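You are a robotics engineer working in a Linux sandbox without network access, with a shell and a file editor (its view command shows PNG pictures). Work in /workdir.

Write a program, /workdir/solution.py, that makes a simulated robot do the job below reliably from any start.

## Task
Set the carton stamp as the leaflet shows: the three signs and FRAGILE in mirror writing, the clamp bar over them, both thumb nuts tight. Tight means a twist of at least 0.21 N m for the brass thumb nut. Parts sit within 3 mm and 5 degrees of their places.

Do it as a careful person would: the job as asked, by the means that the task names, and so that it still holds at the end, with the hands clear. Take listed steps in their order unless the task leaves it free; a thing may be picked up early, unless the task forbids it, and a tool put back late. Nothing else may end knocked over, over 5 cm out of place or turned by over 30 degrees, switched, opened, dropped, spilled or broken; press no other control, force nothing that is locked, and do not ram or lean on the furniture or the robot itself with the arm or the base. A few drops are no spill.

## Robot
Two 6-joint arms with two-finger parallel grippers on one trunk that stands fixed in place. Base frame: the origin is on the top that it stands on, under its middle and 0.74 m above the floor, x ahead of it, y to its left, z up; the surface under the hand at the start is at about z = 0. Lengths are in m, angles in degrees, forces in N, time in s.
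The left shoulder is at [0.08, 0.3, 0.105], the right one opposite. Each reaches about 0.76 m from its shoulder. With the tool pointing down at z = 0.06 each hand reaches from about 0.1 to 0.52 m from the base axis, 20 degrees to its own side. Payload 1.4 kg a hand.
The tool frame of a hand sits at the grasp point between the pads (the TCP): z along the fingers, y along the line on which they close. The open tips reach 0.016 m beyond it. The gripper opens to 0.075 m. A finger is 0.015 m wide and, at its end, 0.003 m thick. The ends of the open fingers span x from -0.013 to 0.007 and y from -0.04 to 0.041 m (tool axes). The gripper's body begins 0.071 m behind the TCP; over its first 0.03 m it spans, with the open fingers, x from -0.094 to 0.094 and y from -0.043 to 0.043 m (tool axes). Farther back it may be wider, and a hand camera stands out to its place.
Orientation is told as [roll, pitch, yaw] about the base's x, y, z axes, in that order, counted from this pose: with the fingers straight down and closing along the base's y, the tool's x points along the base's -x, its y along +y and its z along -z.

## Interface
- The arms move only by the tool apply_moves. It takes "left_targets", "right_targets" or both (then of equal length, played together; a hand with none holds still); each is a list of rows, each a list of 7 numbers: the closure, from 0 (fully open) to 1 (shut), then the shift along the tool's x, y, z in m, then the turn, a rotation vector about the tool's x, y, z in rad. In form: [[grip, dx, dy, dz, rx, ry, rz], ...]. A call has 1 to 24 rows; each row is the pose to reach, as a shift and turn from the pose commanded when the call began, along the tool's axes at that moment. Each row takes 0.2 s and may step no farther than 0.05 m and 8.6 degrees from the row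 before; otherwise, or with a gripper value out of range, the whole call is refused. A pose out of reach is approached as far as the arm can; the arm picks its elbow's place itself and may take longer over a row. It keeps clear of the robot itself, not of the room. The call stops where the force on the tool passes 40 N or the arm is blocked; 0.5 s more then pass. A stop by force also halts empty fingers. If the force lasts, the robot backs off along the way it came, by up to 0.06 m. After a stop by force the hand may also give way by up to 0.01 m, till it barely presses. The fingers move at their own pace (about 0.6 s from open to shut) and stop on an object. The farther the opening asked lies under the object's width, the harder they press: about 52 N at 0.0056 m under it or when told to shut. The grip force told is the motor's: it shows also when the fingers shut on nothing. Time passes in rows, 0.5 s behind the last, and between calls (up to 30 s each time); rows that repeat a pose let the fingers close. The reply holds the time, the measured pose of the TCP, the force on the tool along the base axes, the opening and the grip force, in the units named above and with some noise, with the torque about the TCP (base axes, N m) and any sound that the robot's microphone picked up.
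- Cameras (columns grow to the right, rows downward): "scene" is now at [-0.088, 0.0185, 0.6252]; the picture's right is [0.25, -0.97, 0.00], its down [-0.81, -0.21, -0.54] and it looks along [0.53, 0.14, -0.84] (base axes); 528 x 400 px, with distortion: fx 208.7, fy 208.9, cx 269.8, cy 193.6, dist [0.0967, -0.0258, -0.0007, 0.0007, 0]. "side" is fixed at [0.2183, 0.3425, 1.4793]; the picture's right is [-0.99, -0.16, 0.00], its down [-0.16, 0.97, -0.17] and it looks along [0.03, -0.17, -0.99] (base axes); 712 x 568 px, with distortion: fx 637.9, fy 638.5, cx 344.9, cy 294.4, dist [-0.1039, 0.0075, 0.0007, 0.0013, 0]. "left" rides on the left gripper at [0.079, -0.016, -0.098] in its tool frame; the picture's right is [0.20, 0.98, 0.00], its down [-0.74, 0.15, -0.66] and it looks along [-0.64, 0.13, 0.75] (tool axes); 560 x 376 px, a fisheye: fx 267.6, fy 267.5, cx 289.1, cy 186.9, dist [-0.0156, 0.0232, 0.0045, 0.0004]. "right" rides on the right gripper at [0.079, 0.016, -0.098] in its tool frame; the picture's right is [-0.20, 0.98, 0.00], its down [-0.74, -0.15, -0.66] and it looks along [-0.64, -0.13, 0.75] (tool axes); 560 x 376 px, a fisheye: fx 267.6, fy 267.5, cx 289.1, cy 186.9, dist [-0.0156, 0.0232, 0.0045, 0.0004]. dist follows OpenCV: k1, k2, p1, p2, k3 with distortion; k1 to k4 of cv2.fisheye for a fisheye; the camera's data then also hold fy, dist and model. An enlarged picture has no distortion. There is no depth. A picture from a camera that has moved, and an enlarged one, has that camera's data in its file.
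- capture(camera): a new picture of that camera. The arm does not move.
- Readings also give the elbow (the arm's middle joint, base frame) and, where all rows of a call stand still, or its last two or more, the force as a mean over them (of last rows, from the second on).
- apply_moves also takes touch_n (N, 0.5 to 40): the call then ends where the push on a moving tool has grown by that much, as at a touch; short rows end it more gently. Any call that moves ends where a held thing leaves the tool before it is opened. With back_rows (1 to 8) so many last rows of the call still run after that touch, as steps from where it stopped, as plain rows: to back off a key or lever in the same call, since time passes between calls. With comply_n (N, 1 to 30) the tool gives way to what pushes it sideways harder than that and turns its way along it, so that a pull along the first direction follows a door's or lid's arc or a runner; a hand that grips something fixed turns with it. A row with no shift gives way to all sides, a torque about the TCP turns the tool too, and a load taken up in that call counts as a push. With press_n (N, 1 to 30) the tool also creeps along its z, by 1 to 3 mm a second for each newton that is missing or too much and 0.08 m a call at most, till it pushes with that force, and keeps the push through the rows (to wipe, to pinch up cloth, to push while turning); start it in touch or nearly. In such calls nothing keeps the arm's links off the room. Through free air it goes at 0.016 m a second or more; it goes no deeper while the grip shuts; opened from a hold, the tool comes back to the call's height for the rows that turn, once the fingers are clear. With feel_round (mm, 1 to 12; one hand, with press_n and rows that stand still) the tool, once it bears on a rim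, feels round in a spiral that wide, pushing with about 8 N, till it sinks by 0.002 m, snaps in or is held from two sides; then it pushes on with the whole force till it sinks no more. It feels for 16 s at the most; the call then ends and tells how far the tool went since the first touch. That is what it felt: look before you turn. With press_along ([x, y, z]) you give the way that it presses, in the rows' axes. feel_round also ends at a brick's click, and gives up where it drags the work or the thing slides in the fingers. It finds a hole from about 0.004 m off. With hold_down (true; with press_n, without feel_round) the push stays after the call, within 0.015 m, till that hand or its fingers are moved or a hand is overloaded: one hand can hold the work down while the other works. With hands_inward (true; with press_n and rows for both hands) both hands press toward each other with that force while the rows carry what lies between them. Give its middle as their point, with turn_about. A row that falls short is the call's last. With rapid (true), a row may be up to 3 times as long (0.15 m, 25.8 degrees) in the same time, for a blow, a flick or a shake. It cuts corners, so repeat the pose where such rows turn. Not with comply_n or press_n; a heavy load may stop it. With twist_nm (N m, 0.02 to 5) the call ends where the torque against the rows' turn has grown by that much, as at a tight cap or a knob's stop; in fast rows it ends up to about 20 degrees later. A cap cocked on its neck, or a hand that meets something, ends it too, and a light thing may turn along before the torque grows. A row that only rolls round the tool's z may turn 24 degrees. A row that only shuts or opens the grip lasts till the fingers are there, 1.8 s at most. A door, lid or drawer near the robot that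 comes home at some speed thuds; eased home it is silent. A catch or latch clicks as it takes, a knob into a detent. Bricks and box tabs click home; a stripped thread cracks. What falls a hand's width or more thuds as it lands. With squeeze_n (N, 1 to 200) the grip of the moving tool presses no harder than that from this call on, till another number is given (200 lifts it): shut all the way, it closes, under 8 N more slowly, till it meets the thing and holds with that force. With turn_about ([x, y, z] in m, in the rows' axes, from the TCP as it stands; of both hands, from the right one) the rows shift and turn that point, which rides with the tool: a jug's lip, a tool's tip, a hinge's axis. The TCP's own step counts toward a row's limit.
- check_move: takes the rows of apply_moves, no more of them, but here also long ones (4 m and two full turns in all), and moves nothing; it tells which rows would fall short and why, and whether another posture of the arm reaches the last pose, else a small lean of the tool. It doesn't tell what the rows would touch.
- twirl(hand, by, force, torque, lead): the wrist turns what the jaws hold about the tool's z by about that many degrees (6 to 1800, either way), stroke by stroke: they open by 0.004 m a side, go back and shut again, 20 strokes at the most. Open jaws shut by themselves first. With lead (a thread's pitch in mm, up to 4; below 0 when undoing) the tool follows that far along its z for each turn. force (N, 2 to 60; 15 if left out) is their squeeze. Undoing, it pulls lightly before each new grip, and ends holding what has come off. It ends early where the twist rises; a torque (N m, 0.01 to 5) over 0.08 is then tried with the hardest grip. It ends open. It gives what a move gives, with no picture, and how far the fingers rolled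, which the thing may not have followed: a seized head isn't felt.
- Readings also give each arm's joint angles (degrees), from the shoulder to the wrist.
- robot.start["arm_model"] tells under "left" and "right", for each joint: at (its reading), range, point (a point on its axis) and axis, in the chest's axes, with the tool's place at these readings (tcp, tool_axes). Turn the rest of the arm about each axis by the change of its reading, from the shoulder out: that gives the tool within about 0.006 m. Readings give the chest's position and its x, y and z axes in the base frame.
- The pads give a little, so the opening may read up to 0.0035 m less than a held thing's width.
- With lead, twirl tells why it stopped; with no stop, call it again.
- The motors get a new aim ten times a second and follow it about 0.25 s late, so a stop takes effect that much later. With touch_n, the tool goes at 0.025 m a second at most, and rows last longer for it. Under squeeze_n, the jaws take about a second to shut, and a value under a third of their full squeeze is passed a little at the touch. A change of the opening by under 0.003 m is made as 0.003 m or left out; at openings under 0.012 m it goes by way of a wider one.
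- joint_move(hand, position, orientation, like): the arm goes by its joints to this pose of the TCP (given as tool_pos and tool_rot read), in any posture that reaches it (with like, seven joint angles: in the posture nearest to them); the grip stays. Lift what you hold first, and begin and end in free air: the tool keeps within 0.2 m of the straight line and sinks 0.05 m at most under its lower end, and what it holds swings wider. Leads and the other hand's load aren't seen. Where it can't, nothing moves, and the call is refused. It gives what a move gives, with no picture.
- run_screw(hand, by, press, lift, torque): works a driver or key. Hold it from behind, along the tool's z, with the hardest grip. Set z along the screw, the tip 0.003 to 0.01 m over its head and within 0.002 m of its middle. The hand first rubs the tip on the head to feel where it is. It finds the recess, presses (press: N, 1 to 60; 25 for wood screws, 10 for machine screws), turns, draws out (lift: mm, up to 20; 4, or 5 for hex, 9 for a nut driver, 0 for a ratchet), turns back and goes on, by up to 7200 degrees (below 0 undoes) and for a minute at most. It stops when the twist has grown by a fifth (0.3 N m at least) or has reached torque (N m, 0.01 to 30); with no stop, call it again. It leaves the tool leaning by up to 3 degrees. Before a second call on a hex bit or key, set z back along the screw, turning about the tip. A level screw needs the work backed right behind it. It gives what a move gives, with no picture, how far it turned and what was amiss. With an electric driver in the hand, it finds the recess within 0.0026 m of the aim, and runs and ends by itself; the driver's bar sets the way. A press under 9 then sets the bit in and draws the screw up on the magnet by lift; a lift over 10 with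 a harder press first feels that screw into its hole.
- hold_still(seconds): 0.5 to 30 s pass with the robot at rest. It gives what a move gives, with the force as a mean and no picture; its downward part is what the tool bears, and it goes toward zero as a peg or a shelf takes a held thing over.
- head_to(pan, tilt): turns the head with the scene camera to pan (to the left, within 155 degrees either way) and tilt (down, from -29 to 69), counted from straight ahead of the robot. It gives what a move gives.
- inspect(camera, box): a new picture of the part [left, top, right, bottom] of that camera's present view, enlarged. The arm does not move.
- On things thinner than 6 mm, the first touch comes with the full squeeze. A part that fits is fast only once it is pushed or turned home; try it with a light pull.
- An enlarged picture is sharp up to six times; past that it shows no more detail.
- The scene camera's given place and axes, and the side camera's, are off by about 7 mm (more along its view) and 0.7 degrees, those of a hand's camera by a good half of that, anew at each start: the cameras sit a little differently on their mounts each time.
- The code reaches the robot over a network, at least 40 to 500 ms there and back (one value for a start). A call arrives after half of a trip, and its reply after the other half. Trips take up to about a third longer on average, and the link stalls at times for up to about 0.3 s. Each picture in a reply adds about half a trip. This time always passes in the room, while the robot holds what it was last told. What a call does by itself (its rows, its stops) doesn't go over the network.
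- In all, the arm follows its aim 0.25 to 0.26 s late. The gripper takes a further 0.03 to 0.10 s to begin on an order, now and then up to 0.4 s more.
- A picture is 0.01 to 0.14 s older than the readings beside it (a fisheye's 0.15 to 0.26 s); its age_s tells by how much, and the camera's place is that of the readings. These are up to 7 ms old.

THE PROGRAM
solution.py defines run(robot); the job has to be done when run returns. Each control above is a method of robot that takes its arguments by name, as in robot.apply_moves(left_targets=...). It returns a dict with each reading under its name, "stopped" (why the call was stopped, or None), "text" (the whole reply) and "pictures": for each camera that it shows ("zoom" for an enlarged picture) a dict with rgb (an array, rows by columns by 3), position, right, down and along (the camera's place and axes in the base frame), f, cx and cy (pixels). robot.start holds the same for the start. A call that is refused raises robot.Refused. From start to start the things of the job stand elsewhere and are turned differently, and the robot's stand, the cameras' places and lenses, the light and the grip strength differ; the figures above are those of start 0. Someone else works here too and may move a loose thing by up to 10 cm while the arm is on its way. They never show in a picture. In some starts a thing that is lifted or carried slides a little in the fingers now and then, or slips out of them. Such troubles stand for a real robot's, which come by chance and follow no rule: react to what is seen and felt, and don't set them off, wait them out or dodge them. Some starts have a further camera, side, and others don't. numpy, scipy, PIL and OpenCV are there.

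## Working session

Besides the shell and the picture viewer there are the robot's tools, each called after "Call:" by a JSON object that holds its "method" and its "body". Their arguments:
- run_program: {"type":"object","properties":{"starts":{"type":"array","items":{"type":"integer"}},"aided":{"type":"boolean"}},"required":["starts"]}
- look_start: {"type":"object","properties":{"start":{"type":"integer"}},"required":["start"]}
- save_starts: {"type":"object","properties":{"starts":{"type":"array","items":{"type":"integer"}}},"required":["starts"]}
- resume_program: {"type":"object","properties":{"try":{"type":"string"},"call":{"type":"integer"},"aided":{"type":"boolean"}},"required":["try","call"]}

Start 0 reads:
clock: 0.0
left_tool_pos: [0.3968, 0.2945, 0.117]
left_tool_rot: [-0.6, 1.0, 0.1]
left_force: [-0.5, 0.4, -0.9]
left_torque: [-0.02, 0.0, -0.02]
left_grip_width: 0.075
left_grip_force: 0.0
left_joint angles: [0.6, 25.4, 0.0, 75.4, 80.2, 89.4, 0.6]
left_elbow: [0.193, 0.2989, 0.3441]
right_tool_pos: [0.3943, -0.2951, 0.1234]
right_tool_rot: [0.4, 2.3, 0.0]
right_force: [0.2, 0.8, 0.3]
right_torque: [-0.01, -0.01, -0.02]
right_grip_width: 0.075
right_grip_force: 0.0
right_joint angles: [0.5, 26.2, 0.0, 73.1, 83.0, 89.6, 0.5]
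right_elbow: [0.196, -0.2992, 0.3421]
chest position: [0.0, -0.0001, 0.1052]
chest axes: [[1.0, 0.0, 0.0], [0.0, 1.0, 0.0], [0.0, 0.0, 1.0]]
head pan, tilt: [14.4, 57.1]
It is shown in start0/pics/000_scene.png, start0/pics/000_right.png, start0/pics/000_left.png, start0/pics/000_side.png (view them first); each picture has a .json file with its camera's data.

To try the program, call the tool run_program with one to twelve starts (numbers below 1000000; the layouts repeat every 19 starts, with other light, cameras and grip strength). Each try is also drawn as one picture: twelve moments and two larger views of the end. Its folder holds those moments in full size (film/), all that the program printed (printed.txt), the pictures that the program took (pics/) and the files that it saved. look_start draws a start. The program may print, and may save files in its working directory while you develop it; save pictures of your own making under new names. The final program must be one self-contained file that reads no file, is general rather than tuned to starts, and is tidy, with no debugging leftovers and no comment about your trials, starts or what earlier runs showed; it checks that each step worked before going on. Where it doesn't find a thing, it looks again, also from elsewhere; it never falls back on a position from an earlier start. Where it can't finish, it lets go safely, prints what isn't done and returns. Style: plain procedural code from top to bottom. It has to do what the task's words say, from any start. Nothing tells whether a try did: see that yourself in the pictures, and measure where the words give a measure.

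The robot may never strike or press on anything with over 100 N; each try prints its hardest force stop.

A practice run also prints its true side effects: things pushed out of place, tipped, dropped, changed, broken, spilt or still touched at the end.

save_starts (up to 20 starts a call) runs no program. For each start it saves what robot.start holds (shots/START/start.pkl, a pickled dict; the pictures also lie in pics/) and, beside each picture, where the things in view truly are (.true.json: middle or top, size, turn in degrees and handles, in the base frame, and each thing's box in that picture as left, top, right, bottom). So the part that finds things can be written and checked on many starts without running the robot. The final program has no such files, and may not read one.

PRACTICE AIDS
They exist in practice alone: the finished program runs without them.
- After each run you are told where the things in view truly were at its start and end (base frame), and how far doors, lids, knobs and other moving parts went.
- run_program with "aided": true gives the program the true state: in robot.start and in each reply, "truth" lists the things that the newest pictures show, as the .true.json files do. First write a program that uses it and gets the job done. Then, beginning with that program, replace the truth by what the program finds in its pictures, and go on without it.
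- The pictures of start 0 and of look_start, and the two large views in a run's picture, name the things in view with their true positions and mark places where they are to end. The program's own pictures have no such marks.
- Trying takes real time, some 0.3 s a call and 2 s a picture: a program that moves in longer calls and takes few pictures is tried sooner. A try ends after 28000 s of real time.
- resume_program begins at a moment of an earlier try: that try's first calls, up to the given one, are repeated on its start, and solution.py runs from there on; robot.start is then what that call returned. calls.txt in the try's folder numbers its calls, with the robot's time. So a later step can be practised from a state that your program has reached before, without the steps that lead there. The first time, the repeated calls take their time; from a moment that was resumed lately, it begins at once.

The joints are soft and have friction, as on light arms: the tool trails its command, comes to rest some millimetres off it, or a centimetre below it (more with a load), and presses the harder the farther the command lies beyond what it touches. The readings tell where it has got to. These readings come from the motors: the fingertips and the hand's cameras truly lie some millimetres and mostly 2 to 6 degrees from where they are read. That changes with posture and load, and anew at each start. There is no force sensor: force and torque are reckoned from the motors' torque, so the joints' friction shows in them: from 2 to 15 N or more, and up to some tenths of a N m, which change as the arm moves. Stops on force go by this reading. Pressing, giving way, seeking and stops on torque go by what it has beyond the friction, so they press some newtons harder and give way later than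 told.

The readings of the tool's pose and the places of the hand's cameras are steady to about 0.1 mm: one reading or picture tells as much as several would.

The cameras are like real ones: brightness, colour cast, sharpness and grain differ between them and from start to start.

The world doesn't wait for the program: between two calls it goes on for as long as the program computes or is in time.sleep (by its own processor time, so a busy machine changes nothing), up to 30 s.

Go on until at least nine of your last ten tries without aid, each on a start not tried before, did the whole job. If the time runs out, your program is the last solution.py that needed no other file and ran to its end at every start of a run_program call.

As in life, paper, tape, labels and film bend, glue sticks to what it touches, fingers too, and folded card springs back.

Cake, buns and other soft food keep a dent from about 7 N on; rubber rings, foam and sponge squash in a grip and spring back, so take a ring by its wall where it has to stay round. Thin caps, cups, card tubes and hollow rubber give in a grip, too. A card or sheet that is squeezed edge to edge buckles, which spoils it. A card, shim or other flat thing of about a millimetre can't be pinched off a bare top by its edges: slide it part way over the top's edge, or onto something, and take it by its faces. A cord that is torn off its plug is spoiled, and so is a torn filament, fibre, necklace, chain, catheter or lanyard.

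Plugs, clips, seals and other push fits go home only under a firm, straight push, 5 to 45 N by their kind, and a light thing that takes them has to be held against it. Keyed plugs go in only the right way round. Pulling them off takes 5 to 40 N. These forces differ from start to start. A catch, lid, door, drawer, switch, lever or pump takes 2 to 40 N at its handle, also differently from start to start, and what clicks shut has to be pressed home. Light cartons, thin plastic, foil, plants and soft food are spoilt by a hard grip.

```bash
cd /workdir && ls -laR . | head -50 && for f in start0/pics/*.json; do echo $f; cat $f; echo; done; nproc; python3 -c "import cv2, scipy, numpy; print(cv2.__version__, scipy.__version__, numpy.__version__)"
```

```text
.:
total 16
drwxr-xr-x  4 agent agent 4096 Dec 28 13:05 .
drwxr-xr-x 22 root  root  4096 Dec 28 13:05 ..
drwxr-xr-x  2 agent agent 4096 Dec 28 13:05 pics
drwxr-xr-x  3 agent agent 4096 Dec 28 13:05 start0

./pics:
total 8
drwxr-xr-x 2 agent agent 4096 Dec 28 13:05 .
drwxr-xr-x 4 agent agent 4096 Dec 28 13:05 ..

./start0:
total 12
drwxr-xr-x 3 agent agent 4096 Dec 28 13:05 .
drwxr-xr-x 4 agent agent 4096 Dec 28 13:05 ..
drwxr-xr-x 2 agent agent 4096 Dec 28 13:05 pics

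./start0/pics:
total 1428
drwxr-xr-x 2 agent agent   4096 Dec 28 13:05 .
drwxr-xr-x 3 agent agent   4096 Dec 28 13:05 ..
-rw-r--r-- 1 agent agent    274 Jan  1  1970 000_left.json
-rw-r--r-- 1 agent agent 304361 Jan  1  1970 000_left.png
-rw-r--r-- 1 agent agent    274 Jan  1  1970 000_right.json
-rw-r--r-- 1 agent agent 310751 Jan  1  1970 000_right.png
-rw-r--r-- 1 agent agent    276 Jan  1  1970 000_scene.json
-rw-r--r-- 1 agent agent 316132 Jan  1  1970 000_scene.png
-rw-r--r-- 1 agent agent    276 Jan  1  1970 000_side.json
-rw-r--r-- 1 agent agent 499521 Jan  1  1970 000_side.png
start0/pics/000_left.json
{"position": [0.3196, 0.2797, 0.2167], "right": [-0.2034, 0.9791, -0.0056], "down": [0.7486, 0.1592, 0.6436], "along": [0.6311, 0.1267, -0.7653], "f": 267.6, "cx": 289.1, "cy": 186.9, "fy": 267.5, "dist": [-0.0156, 0.0232, 0.0045, 0.0004], "model": "fisheye", "age_s": 0.18}
start0/pics/000_right.json
{"position": [0.3193, -0.2797, 0.225], "right": [0.2036, 0.979, -0.0001], "down": [0.7631, -0.1586, 0.6266], "along": [0.6135, -0.1277, -0.7794], "f": 267.6, "cx": 289.1, "cy": 186.9, "fy": 267.5, "dist": [-0.0156, 0.0232, 0.0045, 0.0004], "model": "fisheye", "age_s": 0.19}
start0/pics/000_scene.json
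{"position": [-0.088, 0.0185, 0.6252], "right": [0.2495, -0.9684, 0.0], "down": [-0.8127, -0.2094, -0.5438], "along": [0.5266, 0.1357, -0.8392], "f": 208.7, "cx": 269.8, "cy": 193.6, "fy": 208.9, "dist": [0.0967, -0.0258, -0.0007, 0.0007, 0], "model": "radial", "age_s": 0.04}
start0/pics/000_side.json
{"position": [0.2183, 0.3425, 1.4793], "right": [-0.9873, -0.159, 0.0], "down": [-0.1566, 0.9727, -0.1713], "along": [0.0272, -0.1691, -0.9852], "f": 637.9, "cx": 344.9, "cy": 294.4, "fy": 638.5, "dist": [-0.1039, 0.0075, 0.0007, 0.0013, 0], "model": "radial", "age_s": 0.101}
2
4.12.0 1.16.1 2.3.5
```

View /workdir/start0/pics/000_scene.png

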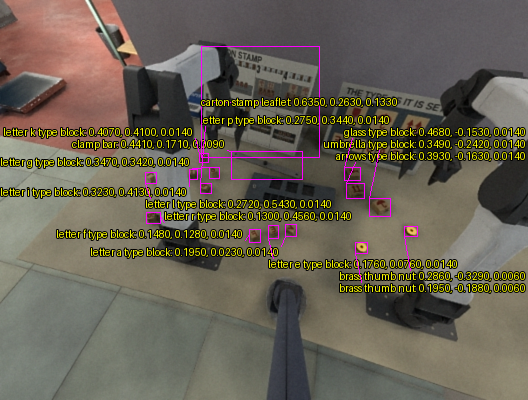

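View /workdir/start0/pics/000_right.png

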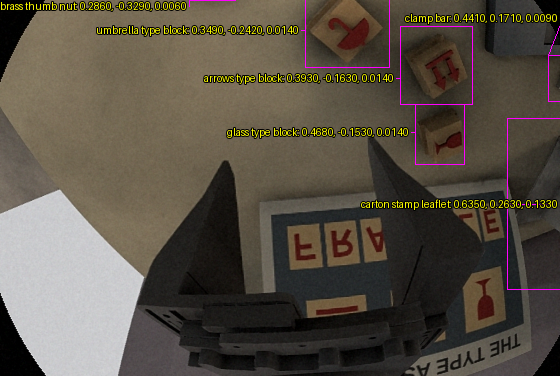

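View /workdir/start0/pics/000_left.png

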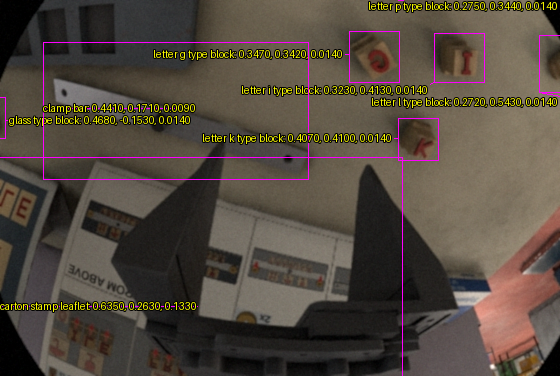

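View /workdir/start0/pics/000_side.png

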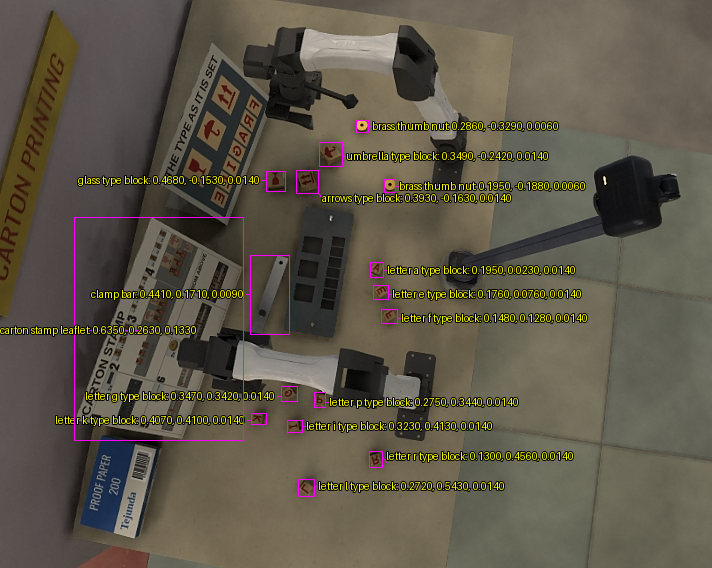

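Call:
{"method": "save_starts", "body": {"starts": [0,1,2,3,4,5,6,7,8,9,10,11,12,13,14,15,16,17,18]}}

```text
shots/0: start.pkl, pics/000_scene.true.json, pics/000_right.true.json, pics/000_left.true.json, pics/000_side.true.json
shots/1: start.pkl, pics/000_scene.true.json, pics/000_right.true.json, pics/000_left.true.json, pics/000_side.true.json
shots/2: start.pkl, pics/000_scene.true.json, pics/000_right.true.json, pics/000_left.true.json, pics/000_side.true.json
shots/3: start.pkl, pics/000_scene.true.json, pics/000_right.true.json, pics/000_left.true.json, pics/000_side.true.json
shots/4: start.pkl, pics/000_scene.true.json, pics/000_right.true.json, pics/000_left.true.json, pics/000_side.true.json
shots/5: start.pkl, pics/000_scene.true.json, pics/000_right.true.json, pics/000_left.true.json, pics/000_side.true.json
shots/6: start.pkl, pics/000_scene.true.json, pics/000_right.true.json, pics/000_left.true.json, pics/000_side.true.json
shots/7: start.pkl, pics/000_scene.true.json, pics/000_right.true.json, pics/000_left.true.json, pics/000_side.true.json
shots/8: start.pkl, pics/000_scene.true.json, pics/000_right.true.json, pics/000_left.true.json, pics/000_side.true.json
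shots/9: start.pkl, pics/000_scene.true.json, pics/000_right.true.json, pics/000_left.true.json, pics/000_side.true.json
shots/10: start.pkl, pics/000_scene.true.json, pics/000_right.true.json, pics/000_left.true.json, pics/000_side.true.json
shots/11: start.pkl, pics/000_scene.true.json, pics/000_right.true.json, pics/000_left.true.json, pics/000_side.true.json
shots/12: start.pkl, pics/000_scene.true.json, pics/000_right.true.json, pics/000_left.true.json, pics/000_side.true.json
shots/13: start.pkl, pics/000_scene.true.json, pics/000_right.true.json, pics/000_left.true.json, pics/000_side.true.json
shots/14: start.pkl, pics/000_scene.true.json, pics/000_right.true.json, pics/000_left.true.json, pics/000_side.true.json
shots/15: start.pkl, pics/000_scene.true.json, pics/000_right.true.json, pics/000_left.true.json, pics/000_side.true.json
shots/16: start.pkl, pics/000_scene.true.json, pics/000_right.true.json, pics/000_left.true.json, pics/000_side.true.json
shots/17: start.pkl, pics/000_scene.true.json, pics/000_right.true.json, pics/000_left.true.json, pics/000_side.true.json
shots/18: start.pkl, pics/000_scene.true.json, pics/000_right.true.json, pics/000_left.true.json, pics/000_side.true.json
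```

Call:
{"method": "look_start", "body": {"start": 1}}

```text
clock: 0.0
left_tool_pos: [0.1896, 0.6289, 0.1102]
left_tool_rot: [0.6, -0.1, 0.3]
left_force: [0.1, -0.6, 0.0]
left_torque: [-0.02, 0.05, 0.01]
left_grip_width: 0.0751
left_grip_force: 0.1
left_joint angles: [-62.1, 21.7, 0.0, 82.0, 75.7, 90.1, -61.8]
left_elbow: [0.1149, 0.4042, 0.35]
right_tool_pos: [0.3969, -0.2958, 0.1192]
right_tool_rot: [0.4, 1.9, -0.3]
right_force: [0.0, -0.5, 0.0]
right_torque: [-0.01, 0.01, -0.03]
right_grip_width: 0.0751
right_grip_force: 0.1
right_joint angles: [0.4, 26.4, 0.0, 73.7, 81.9, 89.6, 0.7]
right_elbow: [0.1971, -0.299, 0.3422]
chest position: [0.0001, -0.0, 0.1049]
chest axes: [[1.0, 0.0, 0.0], [0.0, 1.0, 0.0], [0.0, 0.0, 1.0]]
head pan, tilt: [29.6, 52.3]
pictures: runs/002_start1/pics/000_scene.png, runs/002_start1/pics/000_right.png, runs/002_start1/pics/000_left.png, runs/002_start1/pics/000_side.png
```

```bash
cd /workdir && ls shots/0 shots/0/pics; cat shots/0/pics/000_side.true.json; echo; python3 -c "
import pickle
s=pickle.load(open('shots/0/start.pkl','rb'))
for k,v in s.items():
    if k=='pictures':
        for c,p in v.items(): print(c,{a:(b if a!='rgb' else b.shape) for a,b in p.items()})
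    else: print(k,':',v)
"
```

```text
shots/0:
pics
start.pkl

shots/0/pics:
000_left.json
000_left.png
000_left.true.json
000_right.json
000_right.png
000_right.true.json
000_scene.json
000_scene.png
000_scene.true.json
000_side.json
000_side.png
000_side.true.json
{"time_s": 0.0, "things": [{"name": "letter f type block", "centre": [0.148, 0.128, 0.014], "size": [0.022, 0.03, 0.028], "yaw": -49.0, "tilt": 0, "foot_top_z": [0.0, 0.028], "box": [381, 309, 397, 323]}, {"name": "letter r type block", "centre": [0.13, 0.456, 0.014], "size": [0.022, 0.03, 0.028], "yaw": 25.0, "tilt": 0, "foot_top_z": [0.0, 0.028], "box": [369, 451, 382, 467]}, {"name": "letter a type block", "centre": [0.195, 0.023, 0.014], "size": [0.022, 0.03, 0.028], "yaw": 166.0, "tilt": 0, "foot_top_z": [0.0, 0.028], "box": [370, 262, 383, 277]}, {"name": "letter g type block", "centre": [0.347, 0.342, 0.014], "size": [0.022, 0.03, 0.028], "yaw": 139.0, "tilt": 0, "foot_top_z": [0.0, 0.028], "box": [281, 386, 297, 401]}, {"name": "letter i type block", "centre": [0.323, 0.413, 0.014], "size": [0.022, 0.03, 0.028], "yaw": -68.0, "tilt": 0, "foot_top_z": [0.0, 0.028], "box": [287, 420, 302, 432]}, {"name": "letter l type block", "centre": [0.272, 0.543, 0.014], "size": [0.022, 0.03, 0.028], "yaw": 63.0, "tilt": 0, "foot_top_z": [0.0, 0.028], "box": [298, 479, 314, 496]}, {"name": "letter e type block", "centre": [0.176, 0.076, 0.014], "size": [0.022, 0.03, 0.028], "yaw": -52.0, "tilt": 0, "foot_top_z": [0.0, 0.028], "box": [373, 285, 388, 299]}, {"name": "arrows type block", "centre": [0.393, -0.163, 0.014], "size": [0.04, 0.044, 0.028], "yaw": -64.0, "tilt": 0, "foot_top_z": [0.0, 0.028], "box": [296, 170, 318, 193]}, {"name": "umbrella type block", "centre": [0.349, -0.242, 0.014], "size": [0.04, 0.044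, 0.028], "yaw": -53.0, "tilt": 0, "foot_top_z": [0.0, 0.028], "box": [319, 142, 342, 166]}, {"name": "glass type block", "centre": [0.468, -0.153, 0.014], "size": [0.04, 0.044, 0.028], "yaw": 13.0, "tilt": 0, "foot_top_z": [0.0, 0.028], "box": [266, 171, 285, 191]}, {"name": "clamp bar", "centre": [0.441, 0.171, 0.009], "size": [0.286, 0.028, 0.017], "yaw": -99.0, "tilt": 0, "foot_top_z": [0.0, 0.017], "box": [250, 255, 289, 334]}, {"name": "brass thumb nut", "centre": [0.286, -0.329, 0.006], "size": [0.028, 0.028, 0.011], "yaw": 134.0, "tilt": 0, "foot_top_z": [0.0, 0.011], "box": [356, 120, 368, 132]}, {"name": "brass thumb nut", "centre": [0.195, -0.188, 0.006], "size": [0.028, 0.028, 0.011], "yaw": -70.0, "tilt": 0, "foot_top_z": [0.0, 0.011], "box": [384, 179, 395, 192]}, {"name": "letter k type block", "centre": [0.407, 0.41, 0.014], "size": [0.022, 0.03, 0.028], "yaw": -90.0, "tilt": 0, "foot_top_z": [0.0, 0.028], "box": [251, 413, 266, 424]}, {"name": "letter p type block", "centre": [0.275, 0.344, 0.014], "size": [0.022, 0.03, 0.028], "yaw": 0.0, "tilt": 0, "foot_top_z": [0.0, 0.028], "box": [314, 392, 325, 407]}, {"name": "carton stamp leaflet", "centre": [0.635, 0.263, 0.133], "size": [0.42, 0.193, 0.265], "yaw": -99.0, "tilt": 0, "foot_top_z": [0.0, 0.265], "box": [74, 217, 243, 440]}]}
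stopped : None
text : clock: 0.0
left_tool_pos: [0.3968, 0.2945, 0.117]
left_tool_rot: [-0.6, 1.0, 0.1]
left_force: [-0.5, 0.4, -0.9]
left_torque: [-0.02, 0.0, -0.02]
left_grip_width: 0.075
left_grip_force: 0.0
left_joint angles: [0.6, 25.4, 0.0, 75.4, 80.2, 89.4, 0.6]
left_elbow: [0.193, 0.2989, 0.3441]
right_tool_pos: [0.3943, -0.2951, 0.1234]
right_tool_rot: [0.4, 2.3, 0.0]
right_force: [0.2, 0.8, 0.3]
right_torque: [-0.01, -0.01, -0.02]
right_grip_width: 0.075
right_grip_force: 0.0
right_joint angles: [0.5, 26.2, 0.0, 73.1, 83.0, 89.6, 0.5]
right_elbow: [0.196, -0.2992, 0.3421]
chest position: [0.0, -0.0001, 0.1052]
chest axes: [[1.0, 0.0, 0.0], [0.0, 1.0, 0.0], [0.0, 0.0, 1.0]]
head pan, tilt: [14.4, 57.1]
clock : 0.0
left_tool_pos : [0.3968, 0.2945, 0.117]
left_tool_rot : [-0.6, 1.0, 0.1]
left_force : [-0.5, 0.4, -0.9]
left_torque : [-0.02, 0.0, -0.02]
left_grip_width : 0.075
left_grip_force : 0.0
left_joint angles : [0.6, 25.4, 0.0, 75.4, 80.2, 89.4, 0.6]
left_elbow : [0.193, 0.2989, 0.3441]
right_tool_pos : [0.3943, -0.2951, 0.1234]
right_tool_rot : [0.4, 2.3, 0.0]
right_force : [0.2, 0.8, 0.3]
right_torque : [-0.01, -0.01, -0.02]
right_grip_width : 0.075
right_grip_force : 0.0
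right_joint angles : [0.5, 26.2, 0.0, 73.1, 83.0, 89.6, 0.5]
right_elbow : [0.196, -0.2992, 0.3421]
chest position : [0.0, -0.0001, 0.1052]
chest axes : [[1.0, 0.0, 0.0], [0.0, 1.0, 0.0], [0.0, 0.0, 1.0]]
head pan, tilt : [14.4, 57.1]
scene {'position': array([-0.088 ,  0.0185,  0.6252]), 'right': array([ 0.2495, -0.9684,  0.    ]), 'down': array([-0.8127, -0.2094, -0.5438]), 'along': array([ 0.5266,  0.1357, -0.8392]), 'f': 208.7, 'cx': 269.8, 'cy': 193.6, 'fy': 208.9, 'dist': array([ 0.0967, -0.0258, -0.0007,  0.0007,  0.    ]), 'model': 'radial', 'age_s': 0.04, 'rgb': (400, 528, 3)}
right {'position': array([ 0.3193, -0.2797,  0.225 ]), 'right': array([ 2.036e-01,  9.790e-01, -1.000e-04]), 'down': array([ 0.7631, -0.1586,  0.6266]), 'along': array([ 0.6135, -0.1277, -0.7794]), 'f': 267.6, 'cx': 289.1, 'cy': 186.9, 'fy': 267.5, 'dist': array([-0.0156,  0.0232,  0.0045,  0.0004]), 'model': 'fisheye', 'age_s': 0.19, 'rgb': (376, 560, 3)}
left {'position': array([0.3196, 0.2797, 0.2167]), 'right': array([-0.2034,  0.9791, -0.0056]), 'down': array([0.7486, 0.1592, 0.6436]), 'along': array([ 0.6311,  0.1267, -0.7653]), 'f': 267.6, 'cx': 289.1, 'cy': 186.9, 'fy': 267.5, 'dist': array([-0.0156,  0.0232,  0.0045,  0.0004]), 'model': 'fisheye', 'age_s': 0.18, 'rgb': (376, 560, 3)}
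side {'position': array([0.2183, 0.3425, 1.4793]), 'right': array([-0.9873, -0.159 ,  0.    ]), 'down': array([-0.1566,  0.9727, -0.1713]), 'along': array([ 0.0272, -0.1691, -0.9852]), 'f': 637.9, 'cx': 344.9, 'cy': 294.4, 'fy': 638.5, 'dist': array([-0.1039,  0.0075,  0.0007,  0.0013,  0.    ]), 'model': 'radial', 'age_s': 0.101, 'rgb': (568, 712, 3)}
arm_model : {'left': {'at': [0.57, 25.37, 0.0, 75.42, 80.17, 89.43, 0.64], 'range': [[-148.0, 173.0], [-88.0, 118.0], [0.0, 0.0], [2.0, 175.0], [-88.0, 88.0], [2.0, 178.0], [-118.0, 118.0]], 'point': [[0.06, 0.3, -0.0409], [0.08, 0.2998, 0.0], [0.08, 0.2998, 0.0], [0.1931, 0.2987, 0.2386], [0.445, 0.2962, 0.2517], [0.4832, 0.2958, 0.177], [0.4432, 0.2959, 0.1424]], 'axis': [[0.0, 0.0, -1.0], [0.0099, 1.0, 0.0], [0.0, 0.0, 0.0], [0.0099, 1.0, 0.0], [0.0099, 1.0, 0.0], [0.9998, -0.0099, -0.0168], [0.0169, 0.0097, 0.9998]], 'slides': [False, False, False, False, False, False, False], 'tcp': [0.3969, 0.2945, 0.0121], 'tool_axes': [[-0.9999, -0.0013, 0.0169], [-0.0015, 1.0, -0.0097], [-0.0169, -0.0097, -0.9998]]}, 'right': {'at': [0.55, 26.17, 0.0, 73.09, 83.04, 89.56, 0.51], 'range': [[-148.0, 173.0], [-88.0, 118.0], [0.0, 0.0], [2.0, 175.0], [-88.0, 88.0], [2.0, 178.0], [-118.0, 118.0]], 'point': [[0.06, -0.3, -0.0409], [0.08, -0.2998, 0.0], [0.08, -0.2998, 0.0], [0.1964, -0.2987, 0.237], [0.4479, -0.2963, 0.2568], [0.4844, -0.2959, 0.1812], [0.4435, -0.296, 0.1476]], 'axis': [[0.0, 0.0, 1.0], [-0.0096, 1.0, 0.0], [0.0, 0.0, 0.0], [-0.0096, 1.0, 0.0], [-0.0096, 1.0, 0.0], [-0.9992, -0.0096, 0.0401], [-0.0402, 0.0073, -0.9992]], 'slides': [False, False, False, False, False, False, False], 'tcp': [0.3943, -0.2951, 0.0184], 'tool_axes': [[-0.9992, -0.0007, 0.0402], [-0.0004, 1.0, 0.0074], [-0.0402, 0.0073, -0.9992]]}}
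```

```bash
cd /workdir && mkdir -p v && python3 -c "
import cv2,numpy as np
ims=[cv2.imread(f'shots/{i}/pics/000_side.png') for i in range(19)]
print([i.shape for i in ims])
for k in range(0,19,6):
    g=[cv2.resize(x,(640,510)) for x in ims[k:k+6]]
    while len(g)<6: g.append(g[0]*0)
    cv2.imwrite(f'v/side{k}.png',np.vstack([np.hstack(g[:3]),np.hstack(g[3:])]))
"
```

```text
[(568, 712, 3), (568, 712, 3), (568, 712, 3), (568, 712, 3), (568, 712, 3), (568, 712, 3), (568, 712, 3), (568, 712, 3), (568, 712, 3), (568, 712, 3), (568, 712, 3), (568, 712, 3), (568, 712, 3), (568, 712, 3), (568, 712, 3), (568, 712, 3), (568, 712, 3), (568, 712, 3), (568, 712, 3)]
```

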